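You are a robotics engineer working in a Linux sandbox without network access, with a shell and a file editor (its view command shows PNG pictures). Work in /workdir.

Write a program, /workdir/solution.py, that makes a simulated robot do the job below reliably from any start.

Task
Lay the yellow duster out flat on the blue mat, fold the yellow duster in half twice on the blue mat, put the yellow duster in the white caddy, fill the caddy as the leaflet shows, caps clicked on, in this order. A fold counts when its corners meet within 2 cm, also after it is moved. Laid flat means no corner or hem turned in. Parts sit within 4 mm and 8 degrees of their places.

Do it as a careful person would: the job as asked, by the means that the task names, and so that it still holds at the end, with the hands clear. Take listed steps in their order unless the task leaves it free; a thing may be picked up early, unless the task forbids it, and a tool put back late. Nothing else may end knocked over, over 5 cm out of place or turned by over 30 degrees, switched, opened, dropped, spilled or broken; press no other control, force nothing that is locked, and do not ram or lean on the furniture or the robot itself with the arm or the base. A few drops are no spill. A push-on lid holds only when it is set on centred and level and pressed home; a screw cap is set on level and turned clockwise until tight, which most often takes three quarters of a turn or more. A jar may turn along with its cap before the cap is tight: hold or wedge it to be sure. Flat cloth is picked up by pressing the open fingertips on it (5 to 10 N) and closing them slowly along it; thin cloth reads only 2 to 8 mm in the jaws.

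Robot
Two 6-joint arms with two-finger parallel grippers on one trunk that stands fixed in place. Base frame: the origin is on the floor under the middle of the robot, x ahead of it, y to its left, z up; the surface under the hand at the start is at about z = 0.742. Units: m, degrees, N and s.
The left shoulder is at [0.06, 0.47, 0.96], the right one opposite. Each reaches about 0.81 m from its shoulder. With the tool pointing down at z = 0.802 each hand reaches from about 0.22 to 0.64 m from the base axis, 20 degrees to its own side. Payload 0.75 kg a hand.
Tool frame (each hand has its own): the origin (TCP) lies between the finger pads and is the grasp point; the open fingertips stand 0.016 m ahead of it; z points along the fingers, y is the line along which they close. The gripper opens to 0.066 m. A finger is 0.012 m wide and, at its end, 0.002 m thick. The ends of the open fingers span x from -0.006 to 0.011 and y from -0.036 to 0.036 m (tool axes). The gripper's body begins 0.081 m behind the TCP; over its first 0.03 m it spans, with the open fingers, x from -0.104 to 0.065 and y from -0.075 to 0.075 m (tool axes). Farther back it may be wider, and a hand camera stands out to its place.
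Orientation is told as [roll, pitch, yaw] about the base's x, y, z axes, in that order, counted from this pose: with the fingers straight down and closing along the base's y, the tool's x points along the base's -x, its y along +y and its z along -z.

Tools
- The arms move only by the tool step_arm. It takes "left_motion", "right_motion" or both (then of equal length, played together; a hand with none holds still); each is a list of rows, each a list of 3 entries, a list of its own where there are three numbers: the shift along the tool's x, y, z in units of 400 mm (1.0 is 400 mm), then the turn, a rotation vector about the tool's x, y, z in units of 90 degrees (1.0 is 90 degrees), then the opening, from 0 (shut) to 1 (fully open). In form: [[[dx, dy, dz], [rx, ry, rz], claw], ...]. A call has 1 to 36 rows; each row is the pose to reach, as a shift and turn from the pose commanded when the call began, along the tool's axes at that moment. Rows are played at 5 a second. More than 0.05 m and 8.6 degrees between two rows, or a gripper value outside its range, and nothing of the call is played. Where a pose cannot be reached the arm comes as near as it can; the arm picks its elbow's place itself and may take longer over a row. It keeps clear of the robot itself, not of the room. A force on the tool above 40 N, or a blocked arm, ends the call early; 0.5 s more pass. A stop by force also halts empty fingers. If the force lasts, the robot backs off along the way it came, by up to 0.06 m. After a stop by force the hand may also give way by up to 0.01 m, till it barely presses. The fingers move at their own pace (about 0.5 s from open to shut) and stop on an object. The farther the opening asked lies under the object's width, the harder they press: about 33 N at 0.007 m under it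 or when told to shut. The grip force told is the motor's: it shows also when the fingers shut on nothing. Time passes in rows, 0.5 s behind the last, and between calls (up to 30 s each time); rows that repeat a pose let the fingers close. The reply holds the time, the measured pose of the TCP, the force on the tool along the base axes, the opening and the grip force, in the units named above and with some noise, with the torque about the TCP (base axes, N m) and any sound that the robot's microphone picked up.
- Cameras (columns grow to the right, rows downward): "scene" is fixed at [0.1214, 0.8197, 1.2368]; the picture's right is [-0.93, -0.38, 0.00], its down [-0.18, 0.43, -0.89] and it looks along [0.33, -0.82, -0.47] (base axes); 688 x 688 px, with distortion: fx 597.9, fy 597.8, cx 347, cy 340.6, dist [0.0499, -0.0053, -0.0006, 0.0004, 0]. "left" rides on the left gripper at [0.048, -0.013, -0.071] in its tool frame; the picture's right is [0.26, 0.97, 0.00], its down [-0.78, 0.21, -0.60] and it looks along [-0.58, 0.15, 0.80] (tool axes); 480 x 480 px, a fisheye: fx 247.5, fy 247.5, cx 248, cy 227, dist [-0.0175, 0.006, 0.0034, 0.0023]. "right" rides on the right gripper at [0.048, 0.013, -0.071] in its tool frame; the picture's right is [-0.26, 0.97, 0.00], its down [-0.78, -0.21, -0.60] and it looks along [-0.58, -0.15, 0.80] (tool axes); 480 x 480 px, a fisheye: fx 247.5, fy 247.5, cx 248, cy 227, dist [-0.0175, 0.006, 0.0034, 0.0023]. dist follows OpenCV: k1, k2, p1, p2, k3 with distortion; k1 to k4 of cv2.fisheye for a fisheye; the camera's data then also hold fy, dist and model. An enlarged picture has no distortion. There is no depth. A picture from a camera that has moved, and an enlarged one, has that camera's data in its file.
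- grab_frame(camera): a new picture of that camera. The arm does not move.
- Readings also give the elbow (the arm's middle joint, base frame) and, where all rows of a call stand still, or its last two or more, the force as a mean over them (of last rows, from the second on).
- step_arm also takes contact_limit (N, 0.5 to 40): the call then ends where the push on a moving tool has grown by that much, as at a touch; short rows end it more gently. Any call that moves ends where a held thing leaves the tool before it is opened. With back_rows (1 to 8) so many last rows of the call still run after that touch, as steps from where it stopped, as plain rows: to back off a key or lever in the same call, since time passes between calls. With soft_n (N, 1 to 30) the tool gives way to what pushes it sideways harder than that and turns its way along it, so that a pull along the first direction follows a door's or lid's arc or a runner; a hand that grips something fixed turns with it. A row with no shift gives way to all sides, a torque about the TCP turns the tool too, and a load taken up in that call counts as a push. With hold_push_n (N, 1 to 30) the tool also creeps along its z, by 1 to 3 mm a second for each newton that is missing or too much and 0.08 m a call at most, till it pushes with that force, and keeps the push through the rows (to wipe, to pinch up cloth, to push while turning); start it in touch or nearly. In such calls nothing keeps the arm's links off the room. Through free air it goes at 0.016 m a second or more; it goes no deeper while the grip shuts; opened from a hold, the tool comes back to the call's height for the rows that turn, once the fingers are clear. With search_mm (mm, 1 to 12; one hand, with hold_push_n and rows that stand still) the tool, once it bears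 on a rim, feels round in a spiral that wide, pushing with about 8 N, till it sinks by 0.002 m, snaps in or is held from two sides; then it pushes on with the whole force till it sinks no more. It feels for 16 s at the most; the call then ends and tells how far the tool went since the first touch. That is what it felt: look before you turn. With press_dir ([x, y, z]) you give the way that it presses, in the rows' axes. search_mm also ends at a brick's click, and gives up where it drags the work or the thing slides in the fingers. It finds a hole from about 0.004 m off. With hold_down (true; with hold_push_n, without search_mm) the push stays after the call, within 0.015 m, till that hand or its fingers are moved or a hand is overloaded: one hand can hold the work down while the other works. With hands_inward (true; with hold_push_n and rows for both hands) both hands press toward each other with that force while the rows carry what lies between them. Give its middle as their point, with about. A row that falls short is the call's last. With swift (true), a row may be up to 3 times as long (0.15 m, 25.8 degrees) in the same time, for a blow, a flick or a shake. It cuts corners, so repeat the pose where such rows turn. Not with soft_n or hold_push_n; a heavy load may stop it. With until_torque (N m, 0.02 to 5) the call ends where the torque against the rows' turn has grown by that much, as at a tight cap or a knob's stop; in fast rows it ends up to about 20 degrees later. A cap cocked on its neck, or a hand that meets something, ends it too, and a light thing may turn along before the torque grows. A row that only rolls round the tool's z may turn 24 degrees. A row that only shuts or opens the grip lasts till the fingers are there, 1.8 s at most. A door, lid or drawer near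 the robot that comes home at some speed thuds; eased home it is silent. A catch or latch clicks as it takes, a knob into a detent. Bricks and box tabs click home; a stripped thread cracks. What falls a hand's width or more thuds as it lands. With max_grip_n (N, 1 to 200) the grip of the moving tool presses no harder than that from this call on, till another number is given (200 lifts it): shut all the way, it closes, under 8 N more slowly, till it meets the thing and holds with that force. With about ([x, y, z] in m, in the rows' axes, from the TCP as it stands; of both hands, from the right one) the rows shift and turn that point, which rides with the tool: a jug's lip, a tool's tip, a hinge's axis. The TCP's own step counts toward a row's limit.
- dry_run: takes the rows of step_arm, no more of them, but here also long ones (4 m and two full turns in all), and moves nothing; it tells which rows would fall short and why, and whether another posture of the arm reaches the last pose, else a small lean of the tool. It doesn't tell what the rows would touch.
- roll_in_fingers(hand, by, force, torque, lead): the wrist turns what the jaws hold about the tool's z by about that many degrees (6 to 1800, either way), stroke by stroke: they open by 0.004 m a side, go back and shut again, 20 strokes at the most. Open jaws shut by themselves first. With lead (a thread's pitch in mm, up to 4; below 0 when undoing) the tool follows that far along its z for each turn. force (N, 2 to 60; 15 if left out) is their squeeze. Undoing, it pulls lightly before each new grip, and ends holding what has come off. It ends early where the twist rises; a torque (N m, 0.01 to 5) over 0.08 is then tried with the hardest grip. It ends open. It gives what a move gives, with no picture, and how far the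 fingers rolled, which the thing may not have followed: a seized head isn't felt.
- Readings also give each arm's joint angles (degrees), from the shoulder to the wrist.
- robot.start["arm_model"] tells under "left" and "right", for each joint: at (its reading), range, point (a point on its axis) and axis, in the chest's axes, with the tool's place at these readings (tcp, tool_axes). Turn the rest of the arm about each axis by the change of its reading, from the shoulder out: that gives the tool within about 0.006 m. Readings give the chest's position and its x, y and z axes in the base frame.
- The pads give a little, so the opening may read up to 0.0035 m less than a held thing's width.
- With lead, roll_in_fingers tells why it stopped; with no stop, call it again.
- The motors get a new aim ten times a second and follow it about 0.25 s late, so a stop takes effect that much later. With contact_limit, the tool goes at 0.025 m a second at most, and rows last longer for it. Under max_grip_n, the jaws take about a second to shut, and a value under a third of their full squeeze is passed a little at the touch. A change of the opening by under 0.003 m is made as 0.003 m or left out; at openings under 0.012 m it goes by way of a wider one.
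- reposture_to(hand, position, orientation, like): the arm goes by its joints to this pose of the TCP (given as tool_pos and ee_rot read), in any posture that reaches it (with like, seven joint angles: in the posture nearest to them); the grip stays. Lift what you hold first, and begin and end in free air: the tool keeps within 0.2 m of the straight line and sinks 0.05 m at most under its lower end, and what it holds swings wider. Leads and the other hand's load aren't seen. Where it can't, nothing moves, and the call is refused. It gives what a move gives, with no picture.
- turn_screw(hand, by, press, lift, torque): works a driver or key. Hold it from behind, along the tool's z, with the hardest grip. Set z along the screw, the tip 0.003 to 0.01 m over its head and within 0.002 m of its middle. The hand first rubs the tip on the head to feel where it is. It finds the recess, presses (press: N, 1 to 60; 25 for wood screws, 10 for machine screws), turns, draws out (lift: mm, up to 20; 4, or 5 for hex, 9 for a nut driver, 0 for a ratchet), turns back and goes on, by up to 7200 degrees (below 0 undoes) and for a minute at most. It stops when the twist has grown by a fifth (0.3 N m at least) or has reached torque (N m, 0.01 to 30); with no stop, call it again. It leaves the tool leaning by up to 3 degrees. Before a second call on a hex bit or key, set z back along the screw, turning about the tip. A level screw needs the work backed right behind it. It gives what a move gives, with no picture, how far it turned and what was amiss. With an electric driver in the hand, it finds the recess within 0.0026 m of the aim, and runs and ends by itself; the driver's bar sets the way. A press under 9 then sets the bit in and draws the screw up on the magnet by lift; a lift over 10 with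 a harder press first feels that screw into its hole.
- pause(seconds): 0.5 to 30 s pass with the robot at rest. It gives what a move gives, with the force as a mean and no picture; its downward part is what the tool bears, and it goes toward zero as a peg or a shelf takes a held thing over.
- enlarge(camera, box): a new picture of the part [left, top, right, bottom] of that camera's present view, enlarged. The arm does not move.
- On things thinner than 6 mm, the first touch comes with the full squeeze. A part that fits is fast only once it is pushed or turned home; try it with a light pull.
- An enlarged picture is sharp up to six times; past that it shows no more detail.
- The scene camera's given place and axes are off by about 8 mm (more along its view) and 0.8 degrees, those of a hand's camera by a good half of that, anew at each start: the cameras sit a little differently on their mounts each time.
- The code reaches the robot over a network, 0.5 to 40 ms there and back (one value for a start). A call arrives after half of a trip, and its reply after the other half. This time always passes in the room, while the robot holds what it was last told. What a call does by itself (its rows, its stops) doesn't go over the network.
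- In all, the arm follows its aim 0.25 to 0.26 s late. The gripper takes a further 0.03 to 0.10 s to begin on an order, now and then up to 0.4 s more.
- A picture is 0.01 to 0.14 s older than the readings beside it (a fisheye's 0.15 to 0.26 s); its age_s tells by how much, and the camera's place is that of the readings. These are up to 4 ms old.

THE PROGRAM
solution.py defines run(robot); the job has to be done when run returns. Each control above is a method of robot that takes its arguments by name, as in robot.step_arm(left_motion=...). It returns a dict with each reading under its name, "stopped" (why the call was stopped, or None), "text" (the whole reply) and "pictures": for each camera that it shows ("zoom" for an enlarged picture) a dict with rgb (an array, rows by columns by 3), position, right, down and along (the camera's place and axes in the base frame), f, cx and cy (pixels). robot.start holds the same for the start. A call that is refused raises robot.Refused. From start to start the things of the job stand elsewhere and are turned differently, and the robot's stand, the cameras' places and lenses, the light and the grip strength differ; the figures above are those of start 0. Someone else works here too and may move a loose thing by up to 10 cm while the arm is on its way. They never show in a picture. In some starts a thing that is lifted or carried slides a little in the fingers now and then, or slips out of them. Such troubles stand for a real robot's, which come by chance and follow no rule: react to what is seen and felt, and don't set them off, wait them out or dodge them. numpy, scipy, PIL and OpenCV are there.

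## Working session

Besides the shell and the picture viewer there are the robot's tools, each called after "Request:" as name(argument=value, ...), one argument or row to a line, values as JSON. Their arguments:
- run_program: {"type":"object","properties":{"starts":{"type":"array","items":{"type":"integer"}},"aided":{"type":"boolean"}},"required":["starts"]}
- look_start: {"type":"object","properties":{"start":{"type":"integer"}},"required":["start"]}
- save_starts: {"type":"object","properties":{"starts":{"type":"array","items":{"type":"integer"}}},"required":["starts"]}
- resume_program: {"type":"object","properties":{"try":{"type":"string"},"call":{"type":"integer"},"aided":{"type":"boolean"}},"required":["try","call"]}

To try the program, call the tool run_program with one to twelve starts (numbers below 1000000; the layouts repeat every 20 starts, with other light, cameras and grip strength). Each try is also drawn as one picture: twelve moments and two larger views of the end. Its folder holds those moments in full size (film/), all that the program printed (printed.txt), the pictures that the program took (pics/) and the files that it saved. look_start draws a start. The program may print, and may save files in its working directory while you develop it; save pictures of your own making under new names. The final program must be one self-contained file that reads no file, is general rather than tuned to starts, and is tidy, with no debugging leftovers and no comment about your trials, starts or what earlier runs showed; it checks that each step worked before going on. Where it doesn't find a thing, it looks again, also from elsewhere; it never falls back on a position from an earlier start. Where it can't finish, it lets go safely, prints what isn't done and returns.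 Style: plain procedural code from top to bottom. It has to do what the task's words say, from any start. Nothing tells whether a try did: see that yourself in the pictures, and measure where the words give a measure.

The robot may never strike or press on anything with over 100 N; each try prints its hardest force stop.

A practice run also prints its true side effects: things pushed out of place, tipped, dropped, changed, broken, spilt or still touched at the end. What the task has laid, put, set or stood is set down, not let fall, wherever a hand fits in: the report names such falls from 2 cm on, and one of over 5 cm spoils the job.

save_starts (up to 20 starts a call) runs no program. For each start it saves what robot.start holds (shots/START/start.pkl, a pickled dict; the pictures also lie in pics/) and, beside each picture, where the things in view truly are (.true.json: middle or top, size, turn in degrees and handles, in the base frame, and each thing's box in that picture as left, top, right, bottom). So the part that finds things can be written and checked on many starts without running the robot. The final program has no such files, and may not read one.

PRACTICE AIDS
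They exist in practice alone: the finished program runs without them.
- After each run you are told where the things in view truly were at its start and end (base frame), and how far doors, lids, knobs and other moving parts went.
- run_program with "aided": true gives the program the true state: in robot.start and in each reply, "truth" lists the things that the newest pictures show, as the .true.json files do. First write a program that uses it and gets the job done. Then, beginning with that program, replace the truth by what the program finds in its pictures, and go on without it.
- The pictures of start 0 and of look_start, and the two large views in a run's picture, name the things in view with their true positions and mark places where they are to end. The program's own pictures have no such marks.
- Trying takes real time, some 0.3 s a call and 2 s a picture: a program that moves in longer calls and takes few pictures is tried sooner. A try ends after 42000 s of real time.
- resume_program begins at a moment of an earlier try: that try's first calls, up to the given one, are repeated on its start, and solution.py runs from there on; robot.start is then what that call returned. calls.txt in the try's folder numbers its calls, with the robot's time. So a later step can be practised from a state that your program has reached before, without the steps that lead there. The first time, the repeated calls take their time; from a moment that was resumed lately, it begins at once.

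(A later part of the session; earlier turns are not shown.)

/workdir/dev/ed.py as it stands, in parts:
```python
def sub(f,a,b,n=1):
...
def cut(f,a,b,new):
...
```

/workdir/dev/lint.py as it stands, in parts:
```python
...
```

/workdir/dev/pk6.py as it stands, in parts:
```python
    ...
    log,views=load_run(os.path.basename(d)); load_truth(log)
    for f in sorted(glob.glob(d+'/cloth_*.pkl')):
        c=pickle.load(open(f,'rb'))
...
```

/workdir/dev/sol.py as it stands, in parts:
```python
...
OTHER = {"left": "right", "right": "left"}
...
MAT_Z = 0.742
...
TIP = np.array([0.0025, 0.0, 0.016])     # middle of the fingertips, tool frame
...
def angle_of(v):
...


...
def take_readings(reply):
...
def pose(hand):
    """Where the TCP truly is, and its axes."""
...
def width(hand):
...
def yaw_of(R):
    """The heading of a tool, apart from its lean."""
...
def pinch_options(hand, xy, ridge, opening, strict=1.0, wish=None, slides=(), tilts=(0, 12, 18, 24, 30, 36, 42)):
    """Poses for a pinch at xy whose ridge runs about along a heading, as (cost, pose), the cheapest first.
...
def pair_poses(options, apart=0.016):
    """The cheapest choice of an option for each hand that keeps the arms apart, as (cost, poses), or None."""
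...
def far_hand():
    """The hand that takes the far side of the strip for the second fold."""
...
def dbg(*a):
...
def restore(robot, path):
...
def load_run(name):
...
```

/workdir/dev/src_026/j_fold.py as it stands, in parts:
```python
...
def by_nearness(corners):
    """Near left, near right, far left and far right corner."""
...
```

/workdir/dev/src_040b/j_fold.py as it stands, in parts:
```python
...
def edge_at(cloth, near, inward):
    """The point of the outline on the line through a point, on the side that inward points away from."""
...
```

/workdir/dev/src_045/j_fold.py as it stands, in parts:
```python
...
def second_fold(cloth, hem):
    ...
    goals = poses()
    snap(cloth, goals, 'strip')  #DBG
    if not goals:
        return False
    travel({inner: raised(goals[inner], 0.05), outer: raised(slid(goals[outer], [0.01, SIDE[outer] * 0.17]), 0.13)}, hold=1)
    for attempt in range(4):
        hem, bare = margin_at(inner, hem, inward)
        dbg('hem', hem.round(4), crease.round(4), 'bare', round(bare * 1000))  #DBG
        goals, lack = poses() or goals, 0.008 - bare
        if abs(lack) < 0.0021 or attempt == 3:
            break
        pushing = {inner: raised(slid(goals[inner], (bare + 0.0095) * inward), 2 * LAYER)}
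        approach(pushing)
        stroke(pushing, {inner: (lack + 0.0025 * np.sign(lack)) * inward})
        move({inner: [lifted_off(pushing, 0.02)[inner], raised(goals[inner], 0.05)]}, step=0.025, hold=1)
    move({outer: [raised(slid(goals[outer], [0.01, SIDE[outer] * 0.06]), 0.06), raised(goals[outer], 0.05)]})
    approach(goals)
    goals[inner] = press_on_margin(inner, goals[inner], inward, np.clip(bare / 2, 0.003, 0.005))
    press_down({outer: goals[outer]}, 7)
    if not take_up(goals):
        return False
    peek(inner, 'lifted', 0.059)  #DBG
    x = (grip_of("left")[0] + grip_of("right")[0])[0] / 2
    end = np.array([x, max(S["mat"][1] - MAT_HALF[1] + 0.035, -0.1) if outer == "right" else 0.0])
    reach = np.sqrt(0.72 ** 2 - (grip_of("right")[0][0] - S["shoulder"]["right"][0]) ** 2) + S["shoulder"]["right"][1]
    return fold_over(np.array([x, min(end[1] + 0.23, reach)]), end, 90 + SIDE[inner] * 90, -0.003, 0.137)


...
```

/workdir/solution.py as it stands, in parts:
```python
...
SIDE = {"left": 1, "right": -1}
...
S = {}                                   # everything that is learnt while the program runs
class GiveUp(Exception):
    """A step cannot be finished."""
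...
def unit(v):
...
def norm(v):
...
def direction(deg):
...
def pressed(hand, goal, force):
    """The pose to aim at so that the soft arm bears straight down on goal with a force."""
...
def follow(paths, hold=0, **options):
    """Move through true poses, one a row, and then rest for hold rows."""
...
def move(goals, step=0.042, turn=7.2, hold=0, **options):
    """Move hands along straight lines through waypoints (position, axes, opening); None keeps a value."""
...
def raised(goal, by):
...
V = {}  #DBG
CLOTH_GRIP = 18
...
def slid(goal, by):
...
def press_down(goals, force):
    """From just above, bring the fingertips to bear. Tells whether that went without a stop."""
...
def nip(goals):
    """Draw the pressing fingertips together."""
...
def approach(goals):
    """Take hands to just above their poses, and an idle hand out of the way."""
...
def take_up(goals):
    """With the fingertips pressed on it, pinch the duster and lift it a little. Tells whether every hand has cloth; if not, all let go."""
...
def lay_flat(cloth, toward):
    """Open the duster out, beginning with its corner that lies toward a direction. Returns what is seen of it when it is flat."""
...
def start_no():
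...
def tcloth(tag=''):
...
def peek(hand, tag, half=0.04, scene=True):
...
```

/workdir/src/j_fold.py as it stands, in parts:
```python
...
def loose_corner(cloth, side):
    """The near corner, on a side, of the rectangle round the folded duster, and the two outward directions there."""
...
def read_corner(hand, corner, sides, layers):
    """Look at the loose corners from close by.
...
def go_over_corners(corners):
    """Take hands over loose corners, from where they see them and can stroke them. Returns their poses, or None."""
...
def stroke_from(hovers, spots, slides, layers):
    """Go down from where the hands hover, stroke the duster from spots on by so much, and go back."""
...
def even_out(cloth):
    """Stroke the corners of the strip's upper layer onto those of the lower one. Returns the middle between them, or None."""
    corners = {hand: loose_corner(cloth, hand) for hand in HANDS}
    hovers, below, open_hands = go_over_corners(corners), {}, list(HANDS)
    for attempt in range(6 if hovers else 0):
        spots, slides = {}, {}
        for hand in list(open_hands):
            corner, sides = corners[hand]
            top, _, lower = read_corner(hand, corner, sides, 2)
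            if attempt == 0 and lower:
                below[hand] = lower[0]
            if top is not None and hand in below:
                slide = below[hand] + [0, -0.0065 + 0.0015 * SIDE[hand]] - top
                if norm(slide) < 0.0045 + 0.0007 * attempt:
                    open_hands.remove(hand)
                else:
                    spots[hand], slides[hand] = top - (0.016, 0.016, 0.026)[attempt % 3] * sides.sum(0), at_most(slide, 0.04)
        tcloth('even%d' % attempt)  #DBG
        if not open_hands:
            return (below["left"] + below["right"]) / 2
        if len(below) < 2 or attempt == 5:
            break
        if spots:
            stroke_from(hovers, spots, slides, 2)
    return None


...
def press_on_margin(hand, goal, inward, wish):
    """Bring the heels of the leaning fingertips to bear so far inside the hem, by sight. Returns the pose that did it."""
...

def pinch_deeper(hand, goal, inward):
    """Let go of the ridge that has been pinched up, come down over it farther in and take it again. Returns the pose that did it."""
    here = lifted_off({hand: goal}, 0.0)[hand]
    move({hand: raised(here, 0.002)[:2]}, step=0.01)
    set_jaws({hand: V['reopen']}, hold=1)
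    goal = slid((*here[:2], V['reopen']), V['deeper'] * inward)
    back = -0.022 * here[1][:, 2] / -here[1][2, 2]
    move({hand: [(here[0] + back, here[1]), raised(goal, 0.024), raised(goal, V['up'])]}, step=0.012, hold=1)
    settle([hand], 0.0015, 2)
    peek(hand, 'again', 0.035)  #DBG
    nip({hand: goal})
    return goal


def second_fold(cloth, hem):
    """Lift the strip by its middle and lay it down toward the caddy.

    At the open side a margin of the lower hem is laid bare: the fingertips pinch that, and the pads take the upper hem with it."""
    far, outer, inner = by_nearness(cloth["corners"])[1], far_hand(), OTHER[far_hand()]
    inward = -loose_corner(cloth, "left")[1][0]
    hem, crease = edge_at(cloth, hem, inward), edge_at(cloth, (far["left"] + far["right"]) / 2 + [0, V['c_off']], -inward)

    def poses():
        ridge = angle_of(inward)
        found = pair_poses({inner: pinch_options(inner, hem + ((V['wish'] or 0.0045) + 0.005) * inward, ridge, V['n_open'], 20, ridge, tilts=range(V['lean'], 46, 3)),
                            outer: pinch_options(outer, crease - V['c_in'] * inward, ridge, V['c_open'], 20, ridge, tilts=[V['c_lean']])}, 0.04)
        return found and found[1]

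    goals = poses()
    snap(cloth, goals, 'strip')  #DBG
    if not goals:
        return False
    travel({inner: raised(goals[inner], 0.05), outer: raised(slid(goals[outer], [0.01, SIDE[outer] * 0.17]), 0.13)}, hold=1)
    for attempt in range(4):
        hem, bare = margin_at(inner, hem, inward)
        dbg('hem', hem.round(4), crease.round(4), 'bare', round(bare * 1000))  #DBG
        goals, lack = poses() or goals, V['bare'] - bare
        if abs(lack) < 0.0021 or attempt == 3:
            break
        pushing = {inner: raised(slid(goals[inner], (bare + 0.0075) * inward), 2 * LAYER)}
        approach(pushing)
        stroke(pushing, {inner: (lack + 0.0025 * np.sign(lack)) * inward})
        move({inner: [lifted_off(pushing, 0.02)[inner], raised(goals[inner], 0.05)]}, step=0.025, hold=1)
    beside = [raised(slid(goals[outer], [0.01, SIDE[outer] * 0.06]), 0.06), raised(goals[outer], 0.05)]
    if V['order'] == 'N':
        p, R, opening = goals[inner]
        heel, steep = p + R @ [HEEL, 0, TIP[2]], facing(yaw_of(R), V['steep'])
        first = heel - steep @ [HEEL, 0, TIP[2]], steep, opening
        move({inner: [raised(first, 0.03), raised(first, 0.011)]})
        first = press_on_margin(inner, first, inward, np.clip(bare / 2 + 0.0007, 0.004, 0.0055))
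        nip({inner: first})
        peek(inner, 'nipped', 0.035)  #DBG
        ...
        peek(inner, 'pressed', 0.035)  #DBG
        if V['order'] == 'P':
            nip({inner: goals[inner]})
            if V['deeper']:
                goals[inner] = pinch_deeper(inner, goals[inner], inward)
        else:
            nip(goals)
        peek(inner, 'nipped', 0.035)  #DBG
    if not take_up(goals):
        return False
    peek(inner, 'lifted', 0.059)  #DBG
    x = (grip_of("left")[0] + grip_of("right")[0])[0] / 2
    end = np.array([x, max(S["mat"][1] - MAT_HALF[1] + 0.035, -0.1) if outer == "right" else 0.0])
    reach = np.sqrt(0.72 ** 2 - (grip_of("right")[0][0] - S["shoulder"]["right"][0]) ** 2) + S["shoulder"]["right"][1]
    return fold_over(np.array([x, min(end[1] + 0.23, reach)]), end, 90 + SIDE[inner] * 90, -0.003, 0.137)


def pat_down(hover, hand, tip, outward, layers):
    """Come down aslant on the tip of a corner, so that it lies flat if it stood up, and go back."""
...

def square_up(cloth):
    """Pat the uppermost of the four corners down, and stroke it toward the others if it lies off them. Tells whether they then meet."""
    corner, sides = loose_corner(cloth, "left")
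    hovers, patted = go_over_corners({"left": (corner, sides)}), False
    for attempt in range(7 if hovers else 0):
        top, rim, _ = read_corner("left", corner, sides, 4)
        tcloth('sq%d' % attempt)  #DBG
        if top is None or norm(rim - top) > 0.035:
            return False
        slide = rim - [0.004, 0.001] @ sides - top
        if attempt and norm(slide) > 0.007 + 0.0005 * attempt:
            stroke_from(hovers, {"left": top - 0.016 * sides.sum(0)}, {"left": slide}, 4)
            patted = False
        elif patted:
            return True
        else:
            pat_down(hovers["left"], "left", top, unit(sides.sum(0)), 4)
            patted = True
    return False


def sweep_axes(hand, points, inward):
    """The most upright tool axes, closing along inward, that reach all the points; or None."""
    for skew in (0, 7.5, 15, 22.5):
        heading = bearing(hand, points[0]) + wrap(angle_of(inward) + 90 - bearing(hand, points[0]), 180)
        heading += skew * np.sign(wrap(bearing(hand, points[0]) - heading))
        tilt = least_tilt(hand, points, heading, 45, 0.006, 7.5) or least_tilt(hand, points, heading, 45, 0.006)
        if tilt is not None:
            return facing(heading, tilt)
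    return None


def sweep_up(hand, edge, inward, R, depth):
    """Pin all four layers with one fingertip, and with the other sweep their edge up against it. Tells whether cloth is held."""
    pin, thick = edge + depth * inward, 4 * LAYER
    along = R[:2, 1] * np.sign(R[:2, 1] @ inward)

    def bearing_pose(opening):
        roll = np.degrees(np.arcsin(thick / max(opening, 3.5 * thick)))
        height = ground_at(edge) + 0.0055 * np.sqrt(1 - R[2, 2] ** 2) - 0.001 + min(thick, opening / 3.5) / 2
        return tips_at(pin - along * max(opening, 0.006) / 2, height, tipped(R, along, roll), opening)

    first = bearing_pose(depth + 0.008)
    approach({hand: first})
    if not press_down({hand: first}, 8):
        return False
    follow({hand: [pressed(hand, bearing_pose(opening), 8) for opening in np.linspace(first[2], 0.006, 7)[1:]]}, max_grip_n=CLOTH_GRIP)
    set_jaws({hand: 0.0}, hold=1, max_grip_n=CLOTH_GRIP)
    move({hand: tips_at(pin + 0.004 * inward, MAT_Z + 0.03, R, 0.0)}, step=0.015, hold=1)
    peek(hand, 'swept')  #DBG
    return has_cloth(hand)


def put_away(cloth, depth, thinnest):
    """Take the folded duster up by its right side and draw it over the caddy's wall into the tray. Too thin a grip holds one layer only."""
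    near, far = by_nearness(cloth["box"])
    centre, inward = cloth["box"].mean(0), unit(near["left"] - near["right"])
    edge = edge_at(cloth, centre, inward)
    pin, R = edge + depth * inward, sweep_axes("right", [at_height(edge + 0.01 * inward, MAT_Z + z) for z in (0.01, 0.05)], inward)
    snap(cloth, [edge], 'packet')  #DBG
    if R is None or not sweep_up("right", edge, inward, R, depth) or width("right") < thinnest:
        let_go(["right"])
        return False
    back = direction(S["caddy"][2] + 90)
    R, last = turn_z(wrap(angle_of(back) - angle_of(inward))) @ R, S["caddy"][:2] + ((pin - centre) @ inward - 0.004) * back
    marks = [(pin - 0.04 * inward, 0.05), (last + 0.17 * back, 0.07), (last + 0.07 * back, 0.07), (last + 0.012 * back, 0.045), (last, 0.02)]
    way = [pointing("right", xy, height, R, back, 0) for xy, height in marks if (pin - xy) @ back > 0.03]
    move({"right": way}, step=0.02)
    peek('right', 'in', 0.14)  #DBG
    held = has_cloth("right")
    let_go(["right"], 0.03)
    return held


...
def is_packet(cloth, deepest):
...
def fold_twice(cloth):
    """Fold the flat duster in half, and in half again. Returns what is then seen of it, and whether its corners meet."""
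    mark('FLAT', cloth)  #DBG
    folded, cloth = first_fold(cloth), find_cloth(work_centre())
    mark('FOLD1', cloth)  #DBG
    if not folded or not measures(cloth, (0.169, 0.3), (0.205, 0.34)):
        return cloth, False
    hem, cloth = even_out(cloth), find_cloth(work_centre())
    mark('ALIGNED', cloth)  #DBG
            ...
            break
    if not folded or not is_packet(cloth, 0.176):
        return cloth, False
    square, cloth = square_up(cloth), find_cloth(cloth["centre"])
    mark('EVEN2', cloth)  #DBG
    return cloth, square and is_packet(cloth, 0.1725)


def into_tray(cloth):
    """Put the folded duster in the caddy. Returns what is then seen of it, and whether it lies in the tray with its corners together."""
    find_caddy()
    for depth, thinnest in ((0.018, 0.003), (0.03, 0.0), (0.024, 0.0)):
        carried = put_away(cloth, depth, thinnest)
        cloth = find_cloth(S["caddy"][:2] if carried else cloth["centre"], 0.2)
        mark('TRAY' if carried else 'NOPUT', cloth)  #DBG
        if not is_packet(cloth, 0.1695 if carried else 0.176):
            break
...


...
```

```bash
cd /workdir; cat > dev/stat32.py <<'E'
import sys,glob,os,re
sys.path.insert(0,'/workdir/dev')
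from sol import *
for pat in sys.argv[1:]:
 for d in sorted(glob.glob('/workdir/runs/'+pat)):
    txt=open(d+'/dbg.txt').read()
    ns=[int(n) for n in re.findall(r'\[(\d+) \d+s\] P swept',txt)]
    if not ns: continue
    log,views=load_run(os.path.basename(d)); byn={l['n']:l for l in log}
    for n in ns:
        k=n
        while not ('max_grip_n' in byn[k]['kw'] and len(byn[k]['kw'].get('right_motion',[]))>3): k-=1
        out=d[-13:-10]+'_'+d[-4:]+' w%.1f'%(byn[n]['right_grip_width']*1000)
        for j in (k-1,k,k+1):
            take_readings(byn[j]); p,R=pose('right'); w=width('right')
            tips=sorted([p+R@(TIP+[0,s*(w/2+0.001),0]) for s in(-1,1)],key=lambda t:t[1])
            if j==k-1: y0=tips[1][1]; out+=' lean %2d roll %2d yaw %3d'%(np.degrees(np.arcsin(R[2,0])),abs(np.degrees(np.arcsin(R[2,1]))),yaw_of(R))
            out+=' | w%4.1f out z%4.1f pin z%4.1f y%5.1f Fz%5.1f g%2d'%(w*1000,(tips[0][2]-MAT_Z)*1000,(tips[1][2]-MAT_Z)*1000,(tips[1][1]-y0)*1000,byn[j]['right_force'][2],byn[j]['right_grip_force'])
        print(out)
E
python3 dev/stat32.py '04[2345]_*' | sort -k2,2; grep -n "def pressed" -A16 src/*.py
```

```text
042_4989 w0.0 lean -6 roll  8 yaw   3 | w32.8 out z-1.4 pin z 4.0 y  0.0 Fz 12.7 g 0 | w 5.6 out z-1.2 pin z 0.9 y -4.6 Fz 15.1 g 7 | w 0.0 out z-0.6 pin z-0.0 y -3.9 Fz 13.5 g 8
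042_4989 w0.0 lean -6 roll 11 yaw   3 | w25.2 out z-1.4 pin z 3.8 y  0.0 Fz 16.7 g 1 | w 6.4 out z-1.2 pin z 1.1 y -1.2 Fz 14.4 g 1 | w 0.0 out z-0.4 pin z 0.1 y -3.8 Fz 14.2 g 5
042_5031 w0.0 lean -7 roll  9 yaw  -3 | w28.2 out z-0.1 pin z 5.1 y  0.0 Fz 16.0 g 0 | w 6.5 out z-0.2 pin z 2.1 y -2.0 Fz  4.1 g 0 | w 0.0 out z 0.8 pin z 1.3 y -5.1 Fz  0.7 g 4
045_5522 w0.0 lean -6 roll 11 yaw   0 | w26.9 out z-0.6 pin z 5.0 y  0.0 Fz 15.9 g 1 | w 5.5 out z-0.3 pin z 1.7 y -5.2 Fz 14.8 g 3 | w 0.0 out z 0.7 pin z 1.3 y -5.7 Fz 12.4 g 8
045_5529 w0.0 lean -6 roll 10 yaw   2 | w26.5 out z-1.4 pin z 4.0 y  0.0 Fz 19.6 g 1 | w 5.4 out z-0.3 pin z 1.8 y  2.6 Fz 13.3 g 0 | w 0.0 out z-0.4 pin z 0.2 y  0.0 Fz 14.5 g 8
045_5537 w0.0 lean -6 roll  9 yaw   2 | w33.3 out z 0.1 pin z 5.6 y  0.0 Fz 14.8 g 0 | w 7.0 out z 0.0 pin z 2.5 y -7.6 Fz 19.2 g 7 | w 0.0 out z 0.6 pin z 1.2 y -9.3 Fz 16.4 g22
045_5537 w0.0 lean -7 roll  7 yaw   0 | w38.8 out z-0.0 pin z 5.2 y  0.0 Fz 14.6 g 0 | w 6.3 out z 0.5 pin z 2.8 y -6.4 Fz  1.0 g 5 | w 0.0 out z 1.8 pin z 2.3 y -9.0 Fz  0.9 g21
045_5537 w1.8 lean -6 roll 11 yaw   0 | w27.3 out z 0.2 pin z 5.8 y  0.0 Fz 16.7 g 0 | w 6.3 out z 0.2 pin z 2.5 y -6.8 Fz 17.1 g12 | w 5.3 out z 0.3 pin z 2.3 y -6.6 Fz 15.5 g16
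045_5532 w1.9 lean -7 roll 11 yaw  -3 | w27.4 out z 0.0 pin z 5.8 y  0.0 Fz 15.7 g 0 | w 7.4 out z 0.3 pin z 2.9 y -4.9 Fz 15.8 g14 | w 7.0 out z 0.5 pin z 2.9 y -4.7 Fz 14.4 g23
045_5520 w10.7 lean -7 roll  7 yaw  -1 | w39.5 out z-1.5 pin z 3.8 y  0.0 Fz 14.3 g 0 | w11.1 out z-1.2 pin z 2.4 y -5.1 Fz 16.6 g15 | w11.1 out z-1.2 pin z 2.4 y -5.1 Fz 15.9 g14
042_4989 w2.0 lean -7 roll  7 yaw   4 | w38.8 out z-1.5 pin z 3.8 y  0.0 Fz 13.9 g 0 | w 6.4 out z-0.8 pin z 1.6 y -5.1 Fz  3.5 g 0 | w 2.4 out z 0.2 pin z 1.5 y -7.3 Fz  2.7 g17
042_5031 w2.0 lean -7 roll  7 yaw   0 | w35.0 out z-0.1 pin z 5.1 y  0.0 Fz 16.7 g 0 | w 9.5 out z 0.1 pin z 3.2 y -4.3 Fz 21.1 g16 | w 9.5 out z 0.1 pin z 3.2 y -4.3 Fz 19.7 g16
044_5368 w2.0 lean -7 roll  9 yaw   2 | w31.0 out z 0.0 pin z 5.5 y  0.0 Fz 18.5 g 1 | w 8.7 out z 0.6 pin z 3.6 y -4.2 Fz 11.7 g13 | w 6.7 out z 1.4 pin z 3.9 y -3.5 Fz 13.5 g17
044_5404 w2.0 lean -7 roll  9 yaw   1 | w31.5 out z-0.6 pin z 4.9 y  0.0 Fz 15.0 g 0 | w 6.5 out z-0.7 pin z 1.7 y -5.5 Fz 18.4 g 7 | w 3.4 out z 0.1 pin z 1.6 y -6.0 Fz 15.9 g17
045_5522 w2.0 lean -7 roll  7 yaw   0 | w38.2 out z-0.2 pin z 5.0 y  0.0 Fz 12.5 g 0 | w 2.3 out z 0.2 pin z 1.3 y -4.5 Fz 12.7 g13 | w 2.3 out z 0.2 pin z 1.4 y -4.0 Fz 12.5 g16
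043_5182 w2.1 lean -7 roll  8 yaw   0 | w33.9 out z-0.6 pin z 5.0 y  0.0 Fz 15.7 g 1 | w 6.6 out z-0.2 pin z 2.2 y -2.7 Fz 12.3 g 0 | w 2.1 out z 0.3 pin z 1.4 y -4.8 Fz 11.7 g17
043_5241 w2.1 lean -9 roll  8 yaw   4 | w31.1 out z-0.5 pin z 4.6 y  0.0 Fz 14.3 g 0 | w 5.9 out z-0.1 pin z 2.0 y -2.4 Fz 10.8 g 0 | w 3.2 out z 0.2 pin z 1.7 y -3.6 Fz  9.4 g17
044_5342 w2.1 lean -7 roll  9 yaw   1 | w29.4 out z 0.0 pin z 5.2 y  0.0 Fz 15.3 g 1 | w 8.7 out z 0.4 pin z 3.4 y -2.9 Fz 10.8 g11 | w 6.6 out z 1.3 pin z 3.7 y -2.8 Fz 11.1 g17
044_5509 w2.2 lean -7 roll  9 yaw   0 | w31.1 out z-0.9 pin z 4.6 y  0.0 Fz 15.2 g 0 | w10.4 out z-0.6 pin z 2.9 y -2.3 Fz 15.6 g 3 | w 2.2 out z 0.1 pin z 1.2 y -6.6 Fz 13.5 g28
045_5522 w2.3 lean -6 roll 11 yaw   1 | w25.7 out z-0.5 pin z 4.8 y  0.0 Fz 18.1 g 2 | w 6.2 out z-0.0 pin z 2.3 y -2.1 Fz 13.4 g 1 | w 2.3 out z 0.1 pin z 1.3 y -3.4 Fz 12.8 g15
045_5522 w2.3 lean -7 roll  7 yaw   1 | w38.6 out z-0.3 pin z 5.0 y  0.0 Fz 14.9 g 0 | w 6.6 out z 0.1 pin z 2.6 y -1.2 Fz  0.9 g 0 | w 2.3 out z 1.0 pin z 2.2 y -3.3 Fz  1.3 g15
045_5529 w2.5 lean -7 roll  7 yaw   0 | w39.4 out z-1.4 pin z 3.9 y  0.0 Fz 15.4 g 1 | w 7.7 out z-1.0 pin z 1.7 y -3.3 Fz 11.8 g17 | w 4.3 out z 1.2 pin z 3.0 y -2.6 Fz  9.0 g17
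045_5532 w2.6 lean -7 roll  7 yaw  -2 | w38.9 out z 0.0 pin z 5.4 y  0.0 Fz 13.0 g 0 | w 9.2 out z 0.6 pin z 3.7 y -2.9 Fz 11.2 g13 | w 7.0 out z 2.2 pin z 4.7 y -1.8 Fz 12.0 g18
045_5520 w2.7 lean -6 roll 11 yaw  -3 | w27.3 out z-1.2 pin z 4.6 y  0.0 Fz 16.3 g 1 | w 8.0 out z 0.3 pin z 3.1 y -1.6 Fz 14.7 g 8 | w 6.3 out z 1.1 pin z 3.5 y -0.3 Fz 13.8 g18
043_5115 w4.0 lean -7 roll 11 yaw   8 | w26.6 out z 0.0 pin z 6.0 y  0.0 Fz 11.5 g 1 | w 9.2 out z 1.0 pin z 4.2 y -0.6 Fz 13.8 g13 | w 7.7 out z 0.9 pin z 3.6 y -0.5 Fz 14.1 g17
043_5179 w4.0 lean -7 roll 11 yaw   0 | w25.3 out z 0.0 pin z 5.4 y  0.0 Fz 14.2 g 0 | w11.4 out z 0.4 pin z 4.2 y  4.6 Fz  2.6 g 0 | w 4.6 out z 1.8 pin z 3.7 y  1.0 Fz  2.3 g22
045_5529 w4.0 lean -7 roll 11 yaw   1 | w27.4 out z-1.3 pin z 4.5 y  0.0 Fz 14.0 g 0 | w 6.1 out z-0.7 pin z 1.6 y  0.0 Fz 14.0 g 0 | w 4.5 out z-0.4 pin z 1.5 y  1.0 Fz 12.3 g17
042_4968 w4.1 lean -6 roll  9 yaw  -1 | w28.2 out z-0.9 pin z 4.3 y  0.0 Fz 19.4 g 1 | w 6.1 out z-0.4 pin z 1.9 y  3.8 Fz  4.1 g 2 | w 4.4 out z 0.2 pin z 2.0 y  3.0 Fz  1.1 g18
045_5521 w4.1 lean -6 roll 10 yaw   0 | w27.5 out z-1.8 pin z 3.7 y  0.0 Fz 12.5 g 1 | w 5.4 out z-1.2 pin z 0.8 y -2.8 Fz 12.3 g12 | w 5.1 out z-1.1 pin z 0.9 y -2.6 Fz 11.6 g15
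042_4842 w4.2 lean -6 roll 10 yaw   1 | w30.6 out z-1.4 pin z 4.2 y  0.0 Fz 13.8 g 0 | w 6.0 out z-0.5 pin z 1.8 y -1.7 Fz 11.6 g 3 | w 3.9 out z 0.1 pin z 1.7 y -1.0 Fz  9.8 g17
044_5474 w4.2 lean -7 roll  9 yaw   0 | w31.0 out z-1.4 pin z 4.0 y  0.0 Fz 13.0 g 0 | w 7.0 out z-1.2 pin z 1.2 y -4.8 Fz 16.6 g 7 | w 5.5 out z-1.1 pin z 0.9 y -2.9 Fz 12.8 g17
043_5232 w4.3 lean -7 roll 10 yaw   0 | w27.3 out z-1.1 pin z 4.5 y  0.0 Fz 13.4 g 0 | w 5.9 out z-0.5 pin z 1.7 y  1.3 Fz  8.8 g 1 | w 5.1 out z-0.4 pin z 1.6 y  1.5 Fz  8.3 g17
043_5094 w4.4 lean -6 roll  9 yaw   3 | w30.7 out z 0.1 pin z 5.7 y  0.0 Fz 17.4 g 0 | w 6.7 out z 0.4 pin z 2.8 y -4.5 Fz 16.8 g11 | w 5.6 out z 0.7 pin z 2.8 y -3.9 Fz 15.3 g19
042_4800 w4.6 lean -7 roll 11 yaw   0 | w26.1 out z-1.0 pin z 4.5 y  0.0 Fz 12.4 g 0 | w 6.5 out z 0.2 pin z 2.6 y -0.5 Fz 11.9 g17 | w 6.3 out z 0.2 pin z 2.6 y -0.5 Fz 12.7 g17
043_5073 w4.6 lean -7 roll  8 yaw  -1 | w31.7 out z 0.2 pin z 5.3 y  0.0 Fz 14.3 g 0 | w 5.5 out z 0.3 pin z 2.4 y -4.9 Fz  4.6 g15 | w 5.3 out z 0.4 pin z 2.4 y -5.1 Fz  3.7 g16
044_5303 w4.6 lean -7 roll  9 yaw  -4 | w31.2 out z-0.3 pin z 5.3 y  0.0 Fz 14.9 g 0 | w 7.0 out z-0.2 pin z 2.3 y -5.7 Fz 16.3 g 7 | w 5.5 out z 0.1 pin z 2.2 y -4.6 Fz 14.7 g18
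042_4926 w4.8 lean -7 roll 11 yaw  -1 | w25.6 out z 0.7 pin z 6.1 y  0.0 Fz 15.4 g 2 | w 6.7 out z 0.7 pin z 3.2 y -0.6 Fz 13.5 g13 | w 5.8 out z 1.2 pin z 3.4 y  0.3 Fz 13.3 g17
042_5010 w4.9 lean -7 roll  8 yaw   2 | w33.9 out z-1.5 pin z 4.0 y  0.0 Fz 15.1 g 1 | w 7.2 out z-1.2 pin z 1.3 y -4.9 Fz 17.3 g 5 | w 6.4 out z-1.4 pin z 0.9 y -4.5 Fz 15.7 g16
042_4863 w5.0 lean -6 roll 11 yaw   5 | w25.6 out z-0.4 pin z 5.0 y  0.0 Fz 15.5 g 0 | w 6.9 out z-0.0 pin z 2.5 y -0.4 Fz  4.0 g 3 | w 5.5 out z 0.4 pin z 2.6 y -1.0 Fz  1.9 g17
045_5532 w5.2 lean -7 roll 11 yaw   1 | w27.4 out z-0.1 pin z 5.7 y  0.0 Fz 15.5 g 1 | w 6.7 out z 0.4 pin z 2.9 y -3.0 Fz 13.5 g12 | w 5.9 out z 0.5 pin z 2.8 y -2.8 Fz 13.0 g18
src/b_kin.py:101:def pressed(hand, goal, force):
src/b_kin.py-102-    """The pose to aim at so that the soft arm bears straight down on goal with a force."""
src/b_kin.py-103-    q = inverse(hand, *goal[:2])
src/b_kin.py-104-    p, _, (hinge, wrist_hinge, elbow, wrist) = forward(hand, q)
src/b_kin.py-105-    for joint, axis, point in ((1, hinge, S["shoulder"][hand]), (2, hinge, elbow), (4, wrist_hinge, wrist)):
src/b_kin.py-106-        q[joint] -= force * SOFTNESS[joint] * np.cross(axis, p - point)[2]
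src/b_kin.py-107-    return (*forward(hand, q)[:2], goal[2])
src/b_kin.py-108-
src/b_kin.py-109-
src/b_kin.py-110-def sag(hand, q):
src/b_kin.py-111-    """How far gravity pulls each joint off its command (radians)."""
src/b_kin.py-112-    p, R, (hinge, wrist_hinge, elbow, wrist) = forward(hand, q)
src/b_kin.py-113-    shoulder = S["shoulder"][hand]
src/b_kin.py-114-    loads = [(7.8, (shoulder + elbow) / 2), (6.9, (elbow + wrist) / 2), (8.8, wrist + 0.07 * R[:, 2] - 0.01 * R[:, 0])]
src/b_kin.py-115-
src/b_kin.py-116-    def torque(axis, point, first):
src/b_kin.py-117-        return sum(w * (axis[1] * (c - point)[0] - axis[0] * (c - point)[1]) for w, c in loads[first:])
```

```bash
cd /workdir; cp -r src dev/src_060; PYTHONPATH=dev python3 - <<'E'
from ed import *
cut('j_fold.py','def pinch_deeper(','def second_fold(','')
sub('j_fold.py',"""hem + ((V['wish'] or 0.0045) + 0.005) * inward, ridge, V['n_open'], 20""","""hem + 0.0095 * inward, ridge, 0.044, 20""")
sub('j_fold.py',"crease - V['c_in'] * inward, ridge, V['c_open'], 20","crease - 0.004 * inward, ridge, 0.04, 20")
sub('j_fold.py',"[0, V['c_off']]","[0, 0.002]")
sub('j_fold.py',"V['bare'] - bare","0.008 - bare")
cut('j_fold.py',"    beside = [raised(slid(goals[outer]","    if not take_up(goals):","""    move({outer: [raised(slid(goals[outer], [0.01, SIDE[outer] * 0.06]), 0.06), raised(goals[outer], 0.05)]})
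    approach(goals)
    press_down({outer: goals[outer]}, 7)
    goals[inner] = press_on_margin(inner, goals[inner], inward, np.clip(bare / 2 + 0.0007, 0.004, 0.0055))
    nip({inner: goals[inner]})
    peek(inner, 'nipped', 0.035)  #DBG
""")
sub('j_fold.py',"slide = below[hand] + [0, -0.0065 + 0.0015 * SIDE[hand]] - top","slide = below[hand] + [-0.001 + 0.001 * SIDE[hand], -0.0065 + 0.0015 * SIDE[hand]] - top")
cut('j_fold.py','def square_up(','def sweep_axes(','''def square_up(cloth):
    """Pat the uppermost of the four corners down, and stroke it toward the others if it lies far off them. Tells whether they then meet."""
    corner, sides = loose_corner(cloth, "left")
    hovers = go_over_corners({"left": (corner, sides)})
    for attempt in range(4 if hovers else 0):
        top, rim, _ = read_corner("left", corner, sides, 4)
        tcloth('sq%d' % attempt)  #DBG
        if top is None or norm(rim - top) > 0.04:
            return False
        if attempt == 0:
            pat_down(hovers["left"], "left", top, unit(sides.sum(0)), 4)
        elif (rim - top) @ sides[0] < 0.013 and (rim - top) @ sides[1] < 0.011:
            return True
        elif attempt < 3:
            stroke_from(hovers, {"left": top - 0.016 * sides.sum(0)}, {"left": np.maximum(sides @ (rim - top) - [0.007, 0.005], 0) @ sides}, 4)
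    return False


''')
sub('j_fold.py',"""    follow({hand: [pressed(hand, bearing_pose(opening), 8) for opening in np.linspace(first[2], 0.006, 7)[1:]]}, max_grip_n=CLOTH_GRIP)
""","""    rows = [slid(bearing_pose(opening), V['over'] * min(1, (k + 1) / 3) * inward) for k, opening in enumerate(np.linspace(first[2], 0.006, 7)[1:])]
    follow({hand: [pressed(hand, row, 8) for row in rows]}, max_grip_n=CLOTH_GRIP)
""")
sub('j_fold.py','''def put_away(cloth, depth, thinnest):
    """Take the folded duster up by its right side and draw it over the caddy's wall into the tray. Too thin a grip holds one layer only."""
    near, far = by_nearness(cloth["box"])
    centre, inward = cloth["box"].mean(0), unit(near["left"] - near["right"])
    edge = edge_at(cloth, centre, inward)
    pin, R = edge + depth * inward, sweep_axes(''','''def put_away(cloth, aside):
    """Take the folded duster up by its right side, so far from the middle of that, and draw it over the caddy's wall into the tray."""
    near, far = by_nearness(cloth["box"])
    centre, inward, depth = cloth["box"].mean(0) + aside * unit(far["right"] - near["right"]), unit(near["left"] - near["right"]), V['depth']
    edge = edge_at(cloth, centre, inward)
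    pin, R = edge + depth * inward, sweep_axes(''')
sub('j_fold.py',""" or width("right") < thinnest:""",":")
sub('j_fold.py',"""S["caddy"][:2] + ((pin - centre) @ inward - 0.004) * back""","""S["caddy"][:2] + ((pin - centre) @ inward - 0.004) * back + aside * direction(S["caddy"][2])""")
sub('j_fold.py',"""    for depth, thinnest in ((0.018, 0.003), (0.03, 0.0), (0.024, 0.0)):
        carried = put_away(cloth, depth, thinnest)""","""    for aside in (0.005, 0.022, -0.014):
        carried = put_away(cloth, aside)""")
sub('j_fold.py',"not is_packet(cloth, 0.176):\n        return cloth, False","not is_packet(cloth, 0.18):\n        return cloth, False")
sub('j_fold.py',"return cloth, square and is_packet(cloth, 0.1725)","return cloth, square and is_packet(cloth, 0.176)")
sub('j_fold.py',"if not is_packet(cloth, 0.1695 if carried else 0.176):","if not is_packet(cloth, 0.176):")
E
cat > dev/e18.py <<'E'
job = run
STARTS = [5560,5561,5562,5563,5564,5566,5568,5569,5572,5574,5577,5578]
def round_variant(r):
    i = STARTS.index(start_no())
    k = (i + r) % 4
    return dict(lean=[27, 42, 42, 27][k], c_lean=[6, 12, 12, 6][k], bias=[0.002, 0.002, 0.007, 0.007][k], over=[0.005, 0.009][(i // 4 + r) % 2], depth=0.02, peek=1)
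def stow_duster(cloth):
    toward = unit([1, -0.35])
    while S["reply"]["t"] < 600:
        cloth, done = fold_twice(lay_flat(cloth, toward))
        if done:
            cloth, done = into_tray(cloth)
        toward = direction(135 if cloth["share"] < 0.4 else 180)
        dbg('VERDICT', done)
    raise GiveUp("time")
def body(robot):
    global PATIENCE
    PATIENCE = 700
    job(robot)
E
grep -n "V\[" src/*.py | cut -c1-170; python3 build.py dev/e18.py; python3 dev/lint.py solution.py; sed -n '/^def second_fold/,/^def pat_down/p' src/j_fold.py
```

```text
src/j_fold.py:90:        DEV['log'][-1]['view'].update(tag='ply%d' % layers, at=at, sides=sides, top=top, lower=[])  #DBG
src/j_fold.py:94:            DEV['log'][-1]['view'].update(lower=lower + [rim])  #DBG
src/j_fold.py:160:    DEV['log'][-1]['view'].update(tag='hem', at=at_height(hem, MAT_Z), sides=np.array([-inward, direction(angle_of(inward) + 90)]), top=edges[0][0] if e
src/j_fold.py:172:        DEV['log'][-1]['view'].update(tag='heel', heels=heels, hems=[hem_at(view, heel[:2], inward, heel[2]) for heel in heels])  #DBG
src/j_fold.py:178:    move(shifted([hand], {hand: V['bias'] * inward}))
src/j_fold.py:192:        found = pair_poses({inner: pinch_options(inner, hem + 0.0095 * inward, ridge, 0.044, 20, ridge, tilts=range(V['lean'], 46, 3)),
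src/j_fold.py:193:                            outer: pinch_options(outer, crease - 0.004 * inward, ridge, 0.04, 20, ridge, tilts=[V['c_lean']])}, 0.04)
src/j_fold.py:277:    rows = [slid(bearing_pose(opening), V['over'] * min(1, (k + 1) / 3) * inward) for k, opening in enumerate(np.linspace(first[2], 0.006, 7)[1:])]
src/j_fold.py:288:    centre, inward, depth = cloth["box"].mean(0) + aside * unit(far["right"] - near["right"]), unit(near["left"] - near["right"]), V['depth']
def second_fold(cloth, hem):
    """Lift the strip by its middle and lay it down toward the caddy.

    At the open side a margin of the lower hem is laid bare: the fingertips pinch that, and the pads take the upper hem with it."""
    far, outer, inner = by_nearness(cloth["corners"])[1], far_hand(), OTHER[far_hand()]
    inward = -loose_corner(cloth, "left")[1][0]
    hem, crease = edge_at(cloth, hem, inward), edge_at(cloth, (far["left"] + far["right"]) / 2 + [0, 0.002], -inward)

    def poses():
        ridge = angle_of(inward)
        found = pair_poses({inner: pinch_options(inner, hem + 0.0095 * inward, ridge, 0.044, 20, ridge, tilts=range(V['lean'], 46, 3)),
                            outer: pinch_options(outer, crease - 0.004 * inward, ridge, 0.04, 20, ridge, tilts=[V['c_lean']])}, 0.04)
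        return found and found[1]

    goals = poses()
    snap(cloth, goals, 'strip')  #DBG
    if not goals:
        return False
    travel({inner: raised(goals[inner], 0.05), outer: raised(slid(goals[outer], [0.01, SIDE[outer] * 0.17]), 0.13)}, hold=1)
    for attempt in range(4):
        hem, bare = margin_at(inner, hem, inward)
        dbg('hem', hem.round(4), crease.round(4), 'bare', round(bare * 1000))  #DBG
        goals, lack = poses() or goals, 0.008 - bare
        if abs(lack) < 0.0021 or attempt == 3:
            break
        pushing = {inner: raised(slid(goals[inner], (bare + 0.0075) * inward), 2 * LAYER)}
        approach(pushing)
        stroke(pushing, {inner: (lack + 0.0025 * np.sign(lack)) * inward})
        move({inner: [lifted_off(pushing, 0.02)[inner], raised(goals[inner], 0.05)]}, step=0.025, hold=1)
    move({outer: [raised(slid(goals[outer], [0.01, SIDE[outer] * 0.06]), 0.06), raised(goals[outer], 0.05)]})
    approach(goals)
    press_down({outer: goals[outer]}, 7)
    goals[inner] = press_on_margin(inner, goals[inner], inward, np.clip(bare / 2 + 0.0007, 0.004, 0.0055))
    nip({inner: goals[inner]})
    peek(inner, 'nipped', 0.035)  #DBG
    if not take_up(goals):
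        return False
    peek(inner, 'lifted', 0.059)  #DBG
    x = (grip_of("left")[0] + grip_of("right")[0])[0] / 2
    end = np.array([x, max(S["mat"][1] - MAT_HALF[1] + 0.035, -0.1) if outer == "right" else 0.0])
    reach = np.sqrt(0.72 ** 2 - (grip_of("right")[0][0] - S["shoulder"]["right"][0]) ** 2) + S["shoulder"]["right"][1]
    return fold_over(np.array([x, min(end[1] + 0.23, reach)]), end, 90 + SIDE[inner] * 90, -0.003, 0.137)


def pat_down(hover, hand, tip, outward, layers):
```

```bash
cd /workdir; sed -i 's/crease - 0.004 \* inward, ridge, 0.04, 20/crease - 0.004 * inward, ridge, 0.044, 20/' src/j_fold.py; python3 build.py dev/e18.py; cat > dev/gap2.py <<'E'
import sys,glob,os,re
sys.path.insert(0,'/workdir/dev')
from sol import *
for d in sorted(glob.glob('/workdir/runs/04[45]_*')):
    for f in sorted(glob.glob(d+'/cloth_*.pkl')):
        cloth=pickle.load(open(f,'rb'))
        if cloth['tag']!='strip': continue
        restore(None,glob.glob(d+'/ck_ALIGNED*.pkl')[0])
        near,far=by_nearness(cloth['corners']); outer=far_hand(); inner=OTHER[outer]
        inward=-loose_corner(cloth,'left')[1][0]; ridge=angle_of(inward)
        hem,crease=edge_at(cloth,(near['left']+near['right'])/2,inward),edge_at(cloth,(far['left']+far['right'])/2,-inward)
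        out=d[-4:]+' L%d '%(int(d[-4:])%20)+outer[0]
        for lean,c in((27,6),(42,12)):
            found=pair_poses({inner: pinch_options(inner, hem + 0.0095 * inward, ridge, 0.044, 20, ridge, tilts=range(lean, 46, 3)),
                            outer: pinch_options(outer, crease - 0.004 * inward, ridge, 0.044, 20, ridge, tilts=[c])}, 0.04)
            out+=' | '+(' '.join('%s lean %2d yaw %4d'%(k,np.degrees(np.arccos(-found[1][h][1][2,2])).round(),yaw_of(found[1][h][1])) for k,h in(('N',inner),('C',outer))) if found else 'none')
        print(out); break
E
timeout 550 python3 dev/gap2.py
```

```text
5281 L1 l | N lean 42 yaw    7 C lean 10 yaw    0 | N lean 42 yaw    7 C lean 12 yaw    0
5303 L3 r | N lean 42 yaw    0 C lean 13 yaw    0 | N lean 42 yaw    0 C lean 13 yaw    0
5338 L18 l | N lean 33 yaw    0 C lean  6 yaw    0 | N lean 42 yaw    0 C lean 12 yaw    0
5342 L2 l | N lean 33 yaw   -1 C lean  6 yaw   -1 | N lean 42 yaw   -1 C lean 12 yaw   -1
5368 L8 r | N lean 33 yaw    0 C lean  6 yaw    0 | N lean 42 yaw    0 C lean 12 yaw    0
5380 L0 r | N lean 36 yaw    0 C lean  8 yaw    0 | N lean 42 yaw    0 C lean 12 yaw    0
5404 L4 r | N lean 39 yaw    2 C lean 10 yaw    2 | N lean 42 yaw    2 C lean 12 yaw    2
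5426 L6 r | N lean 33 yaw    0 C lean  6 yaw    0 | N lean 42 yaw    0 C lean 12 yaw    0
5452 L12 l | N lean 33 yaw    0 C lean  6 yaw    0 | N lean 42 yaw    0 C lean 12 yaw    0
5474 L14 r | N lean 33 yaw    0 C lean  6 yaw    0 | N lean 42 yaw    0 C lean 12 yaw    0
5497 L17 r | N lean 33 yaw    0 C lean  6 yaw    0 | N lean 42 yaw    0 C lean 12 yaw    0
5509 L9 r | N lean 36 yaw   -1 C lean  8 yaw   -1 | N lean 42 yaw   -1 C lean 12 yaw   -1
5520 L0 r | N lean 33 yaw    0 C lean  6 yaw    0 | N lean 42 yaw    0 C lean 12 yaw    0
5521 L1 l | N lean 42 yaw    8 C lean 10 yaw    0 | N lean 42 yaw    8 C lean 12 yaw    0
5522 L2 l | N lean 33 yaw   -3 C lean  6 yaw   -3 | N lean 42 yaw  -10 C lean 12 yaw   -3
5523 L3 r | N lean 42 yaw    0 C lean 10 yaw    0 | N lean 42 yaw    0 C lean 12 yaw    0
5524 L4 r | N lean 42 yaw    0 C lean 13 yaw    0 | N lean 42 yaw    0 C lean 13 yaw    0
5526 L6 r | N lean 33 yaw   -1 C lean  6 yaw   -1 | N lean 42 yaw   -1 C lean 12 yaw   -1
5528 L8 r | N lean 33 yaw    0 C lean  6 yaw    0 | N lean 42 yaw    0 C lean 12 yaw    0
5529 L9 r | N lean 39 yaw    0 C lean 10 yaw    0 | N lean 42 yaw    0 C lean 12 yaw    0
5532 L12 l | N lean 30 yaw    0 C lean  6 yaw    0 | N lean 42 yaw    0 C lean 12 yaw    0
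5537 L17 r | N lean 33 yaw    0 C lean  6 yaw    0 | N lean 42 yaw    0 C lean 12 yaw    0
5538 L18 l | N lean 33 yaw    0 C lean  6 yaw    0 | N lean 42 yaw    0 C lean 12 yaw    0
5550 L10 r | N lean 36 yaw    0 C lean  8 yaw    0 | N lean 42 yaw    0 C lean 12 yaw    0
```

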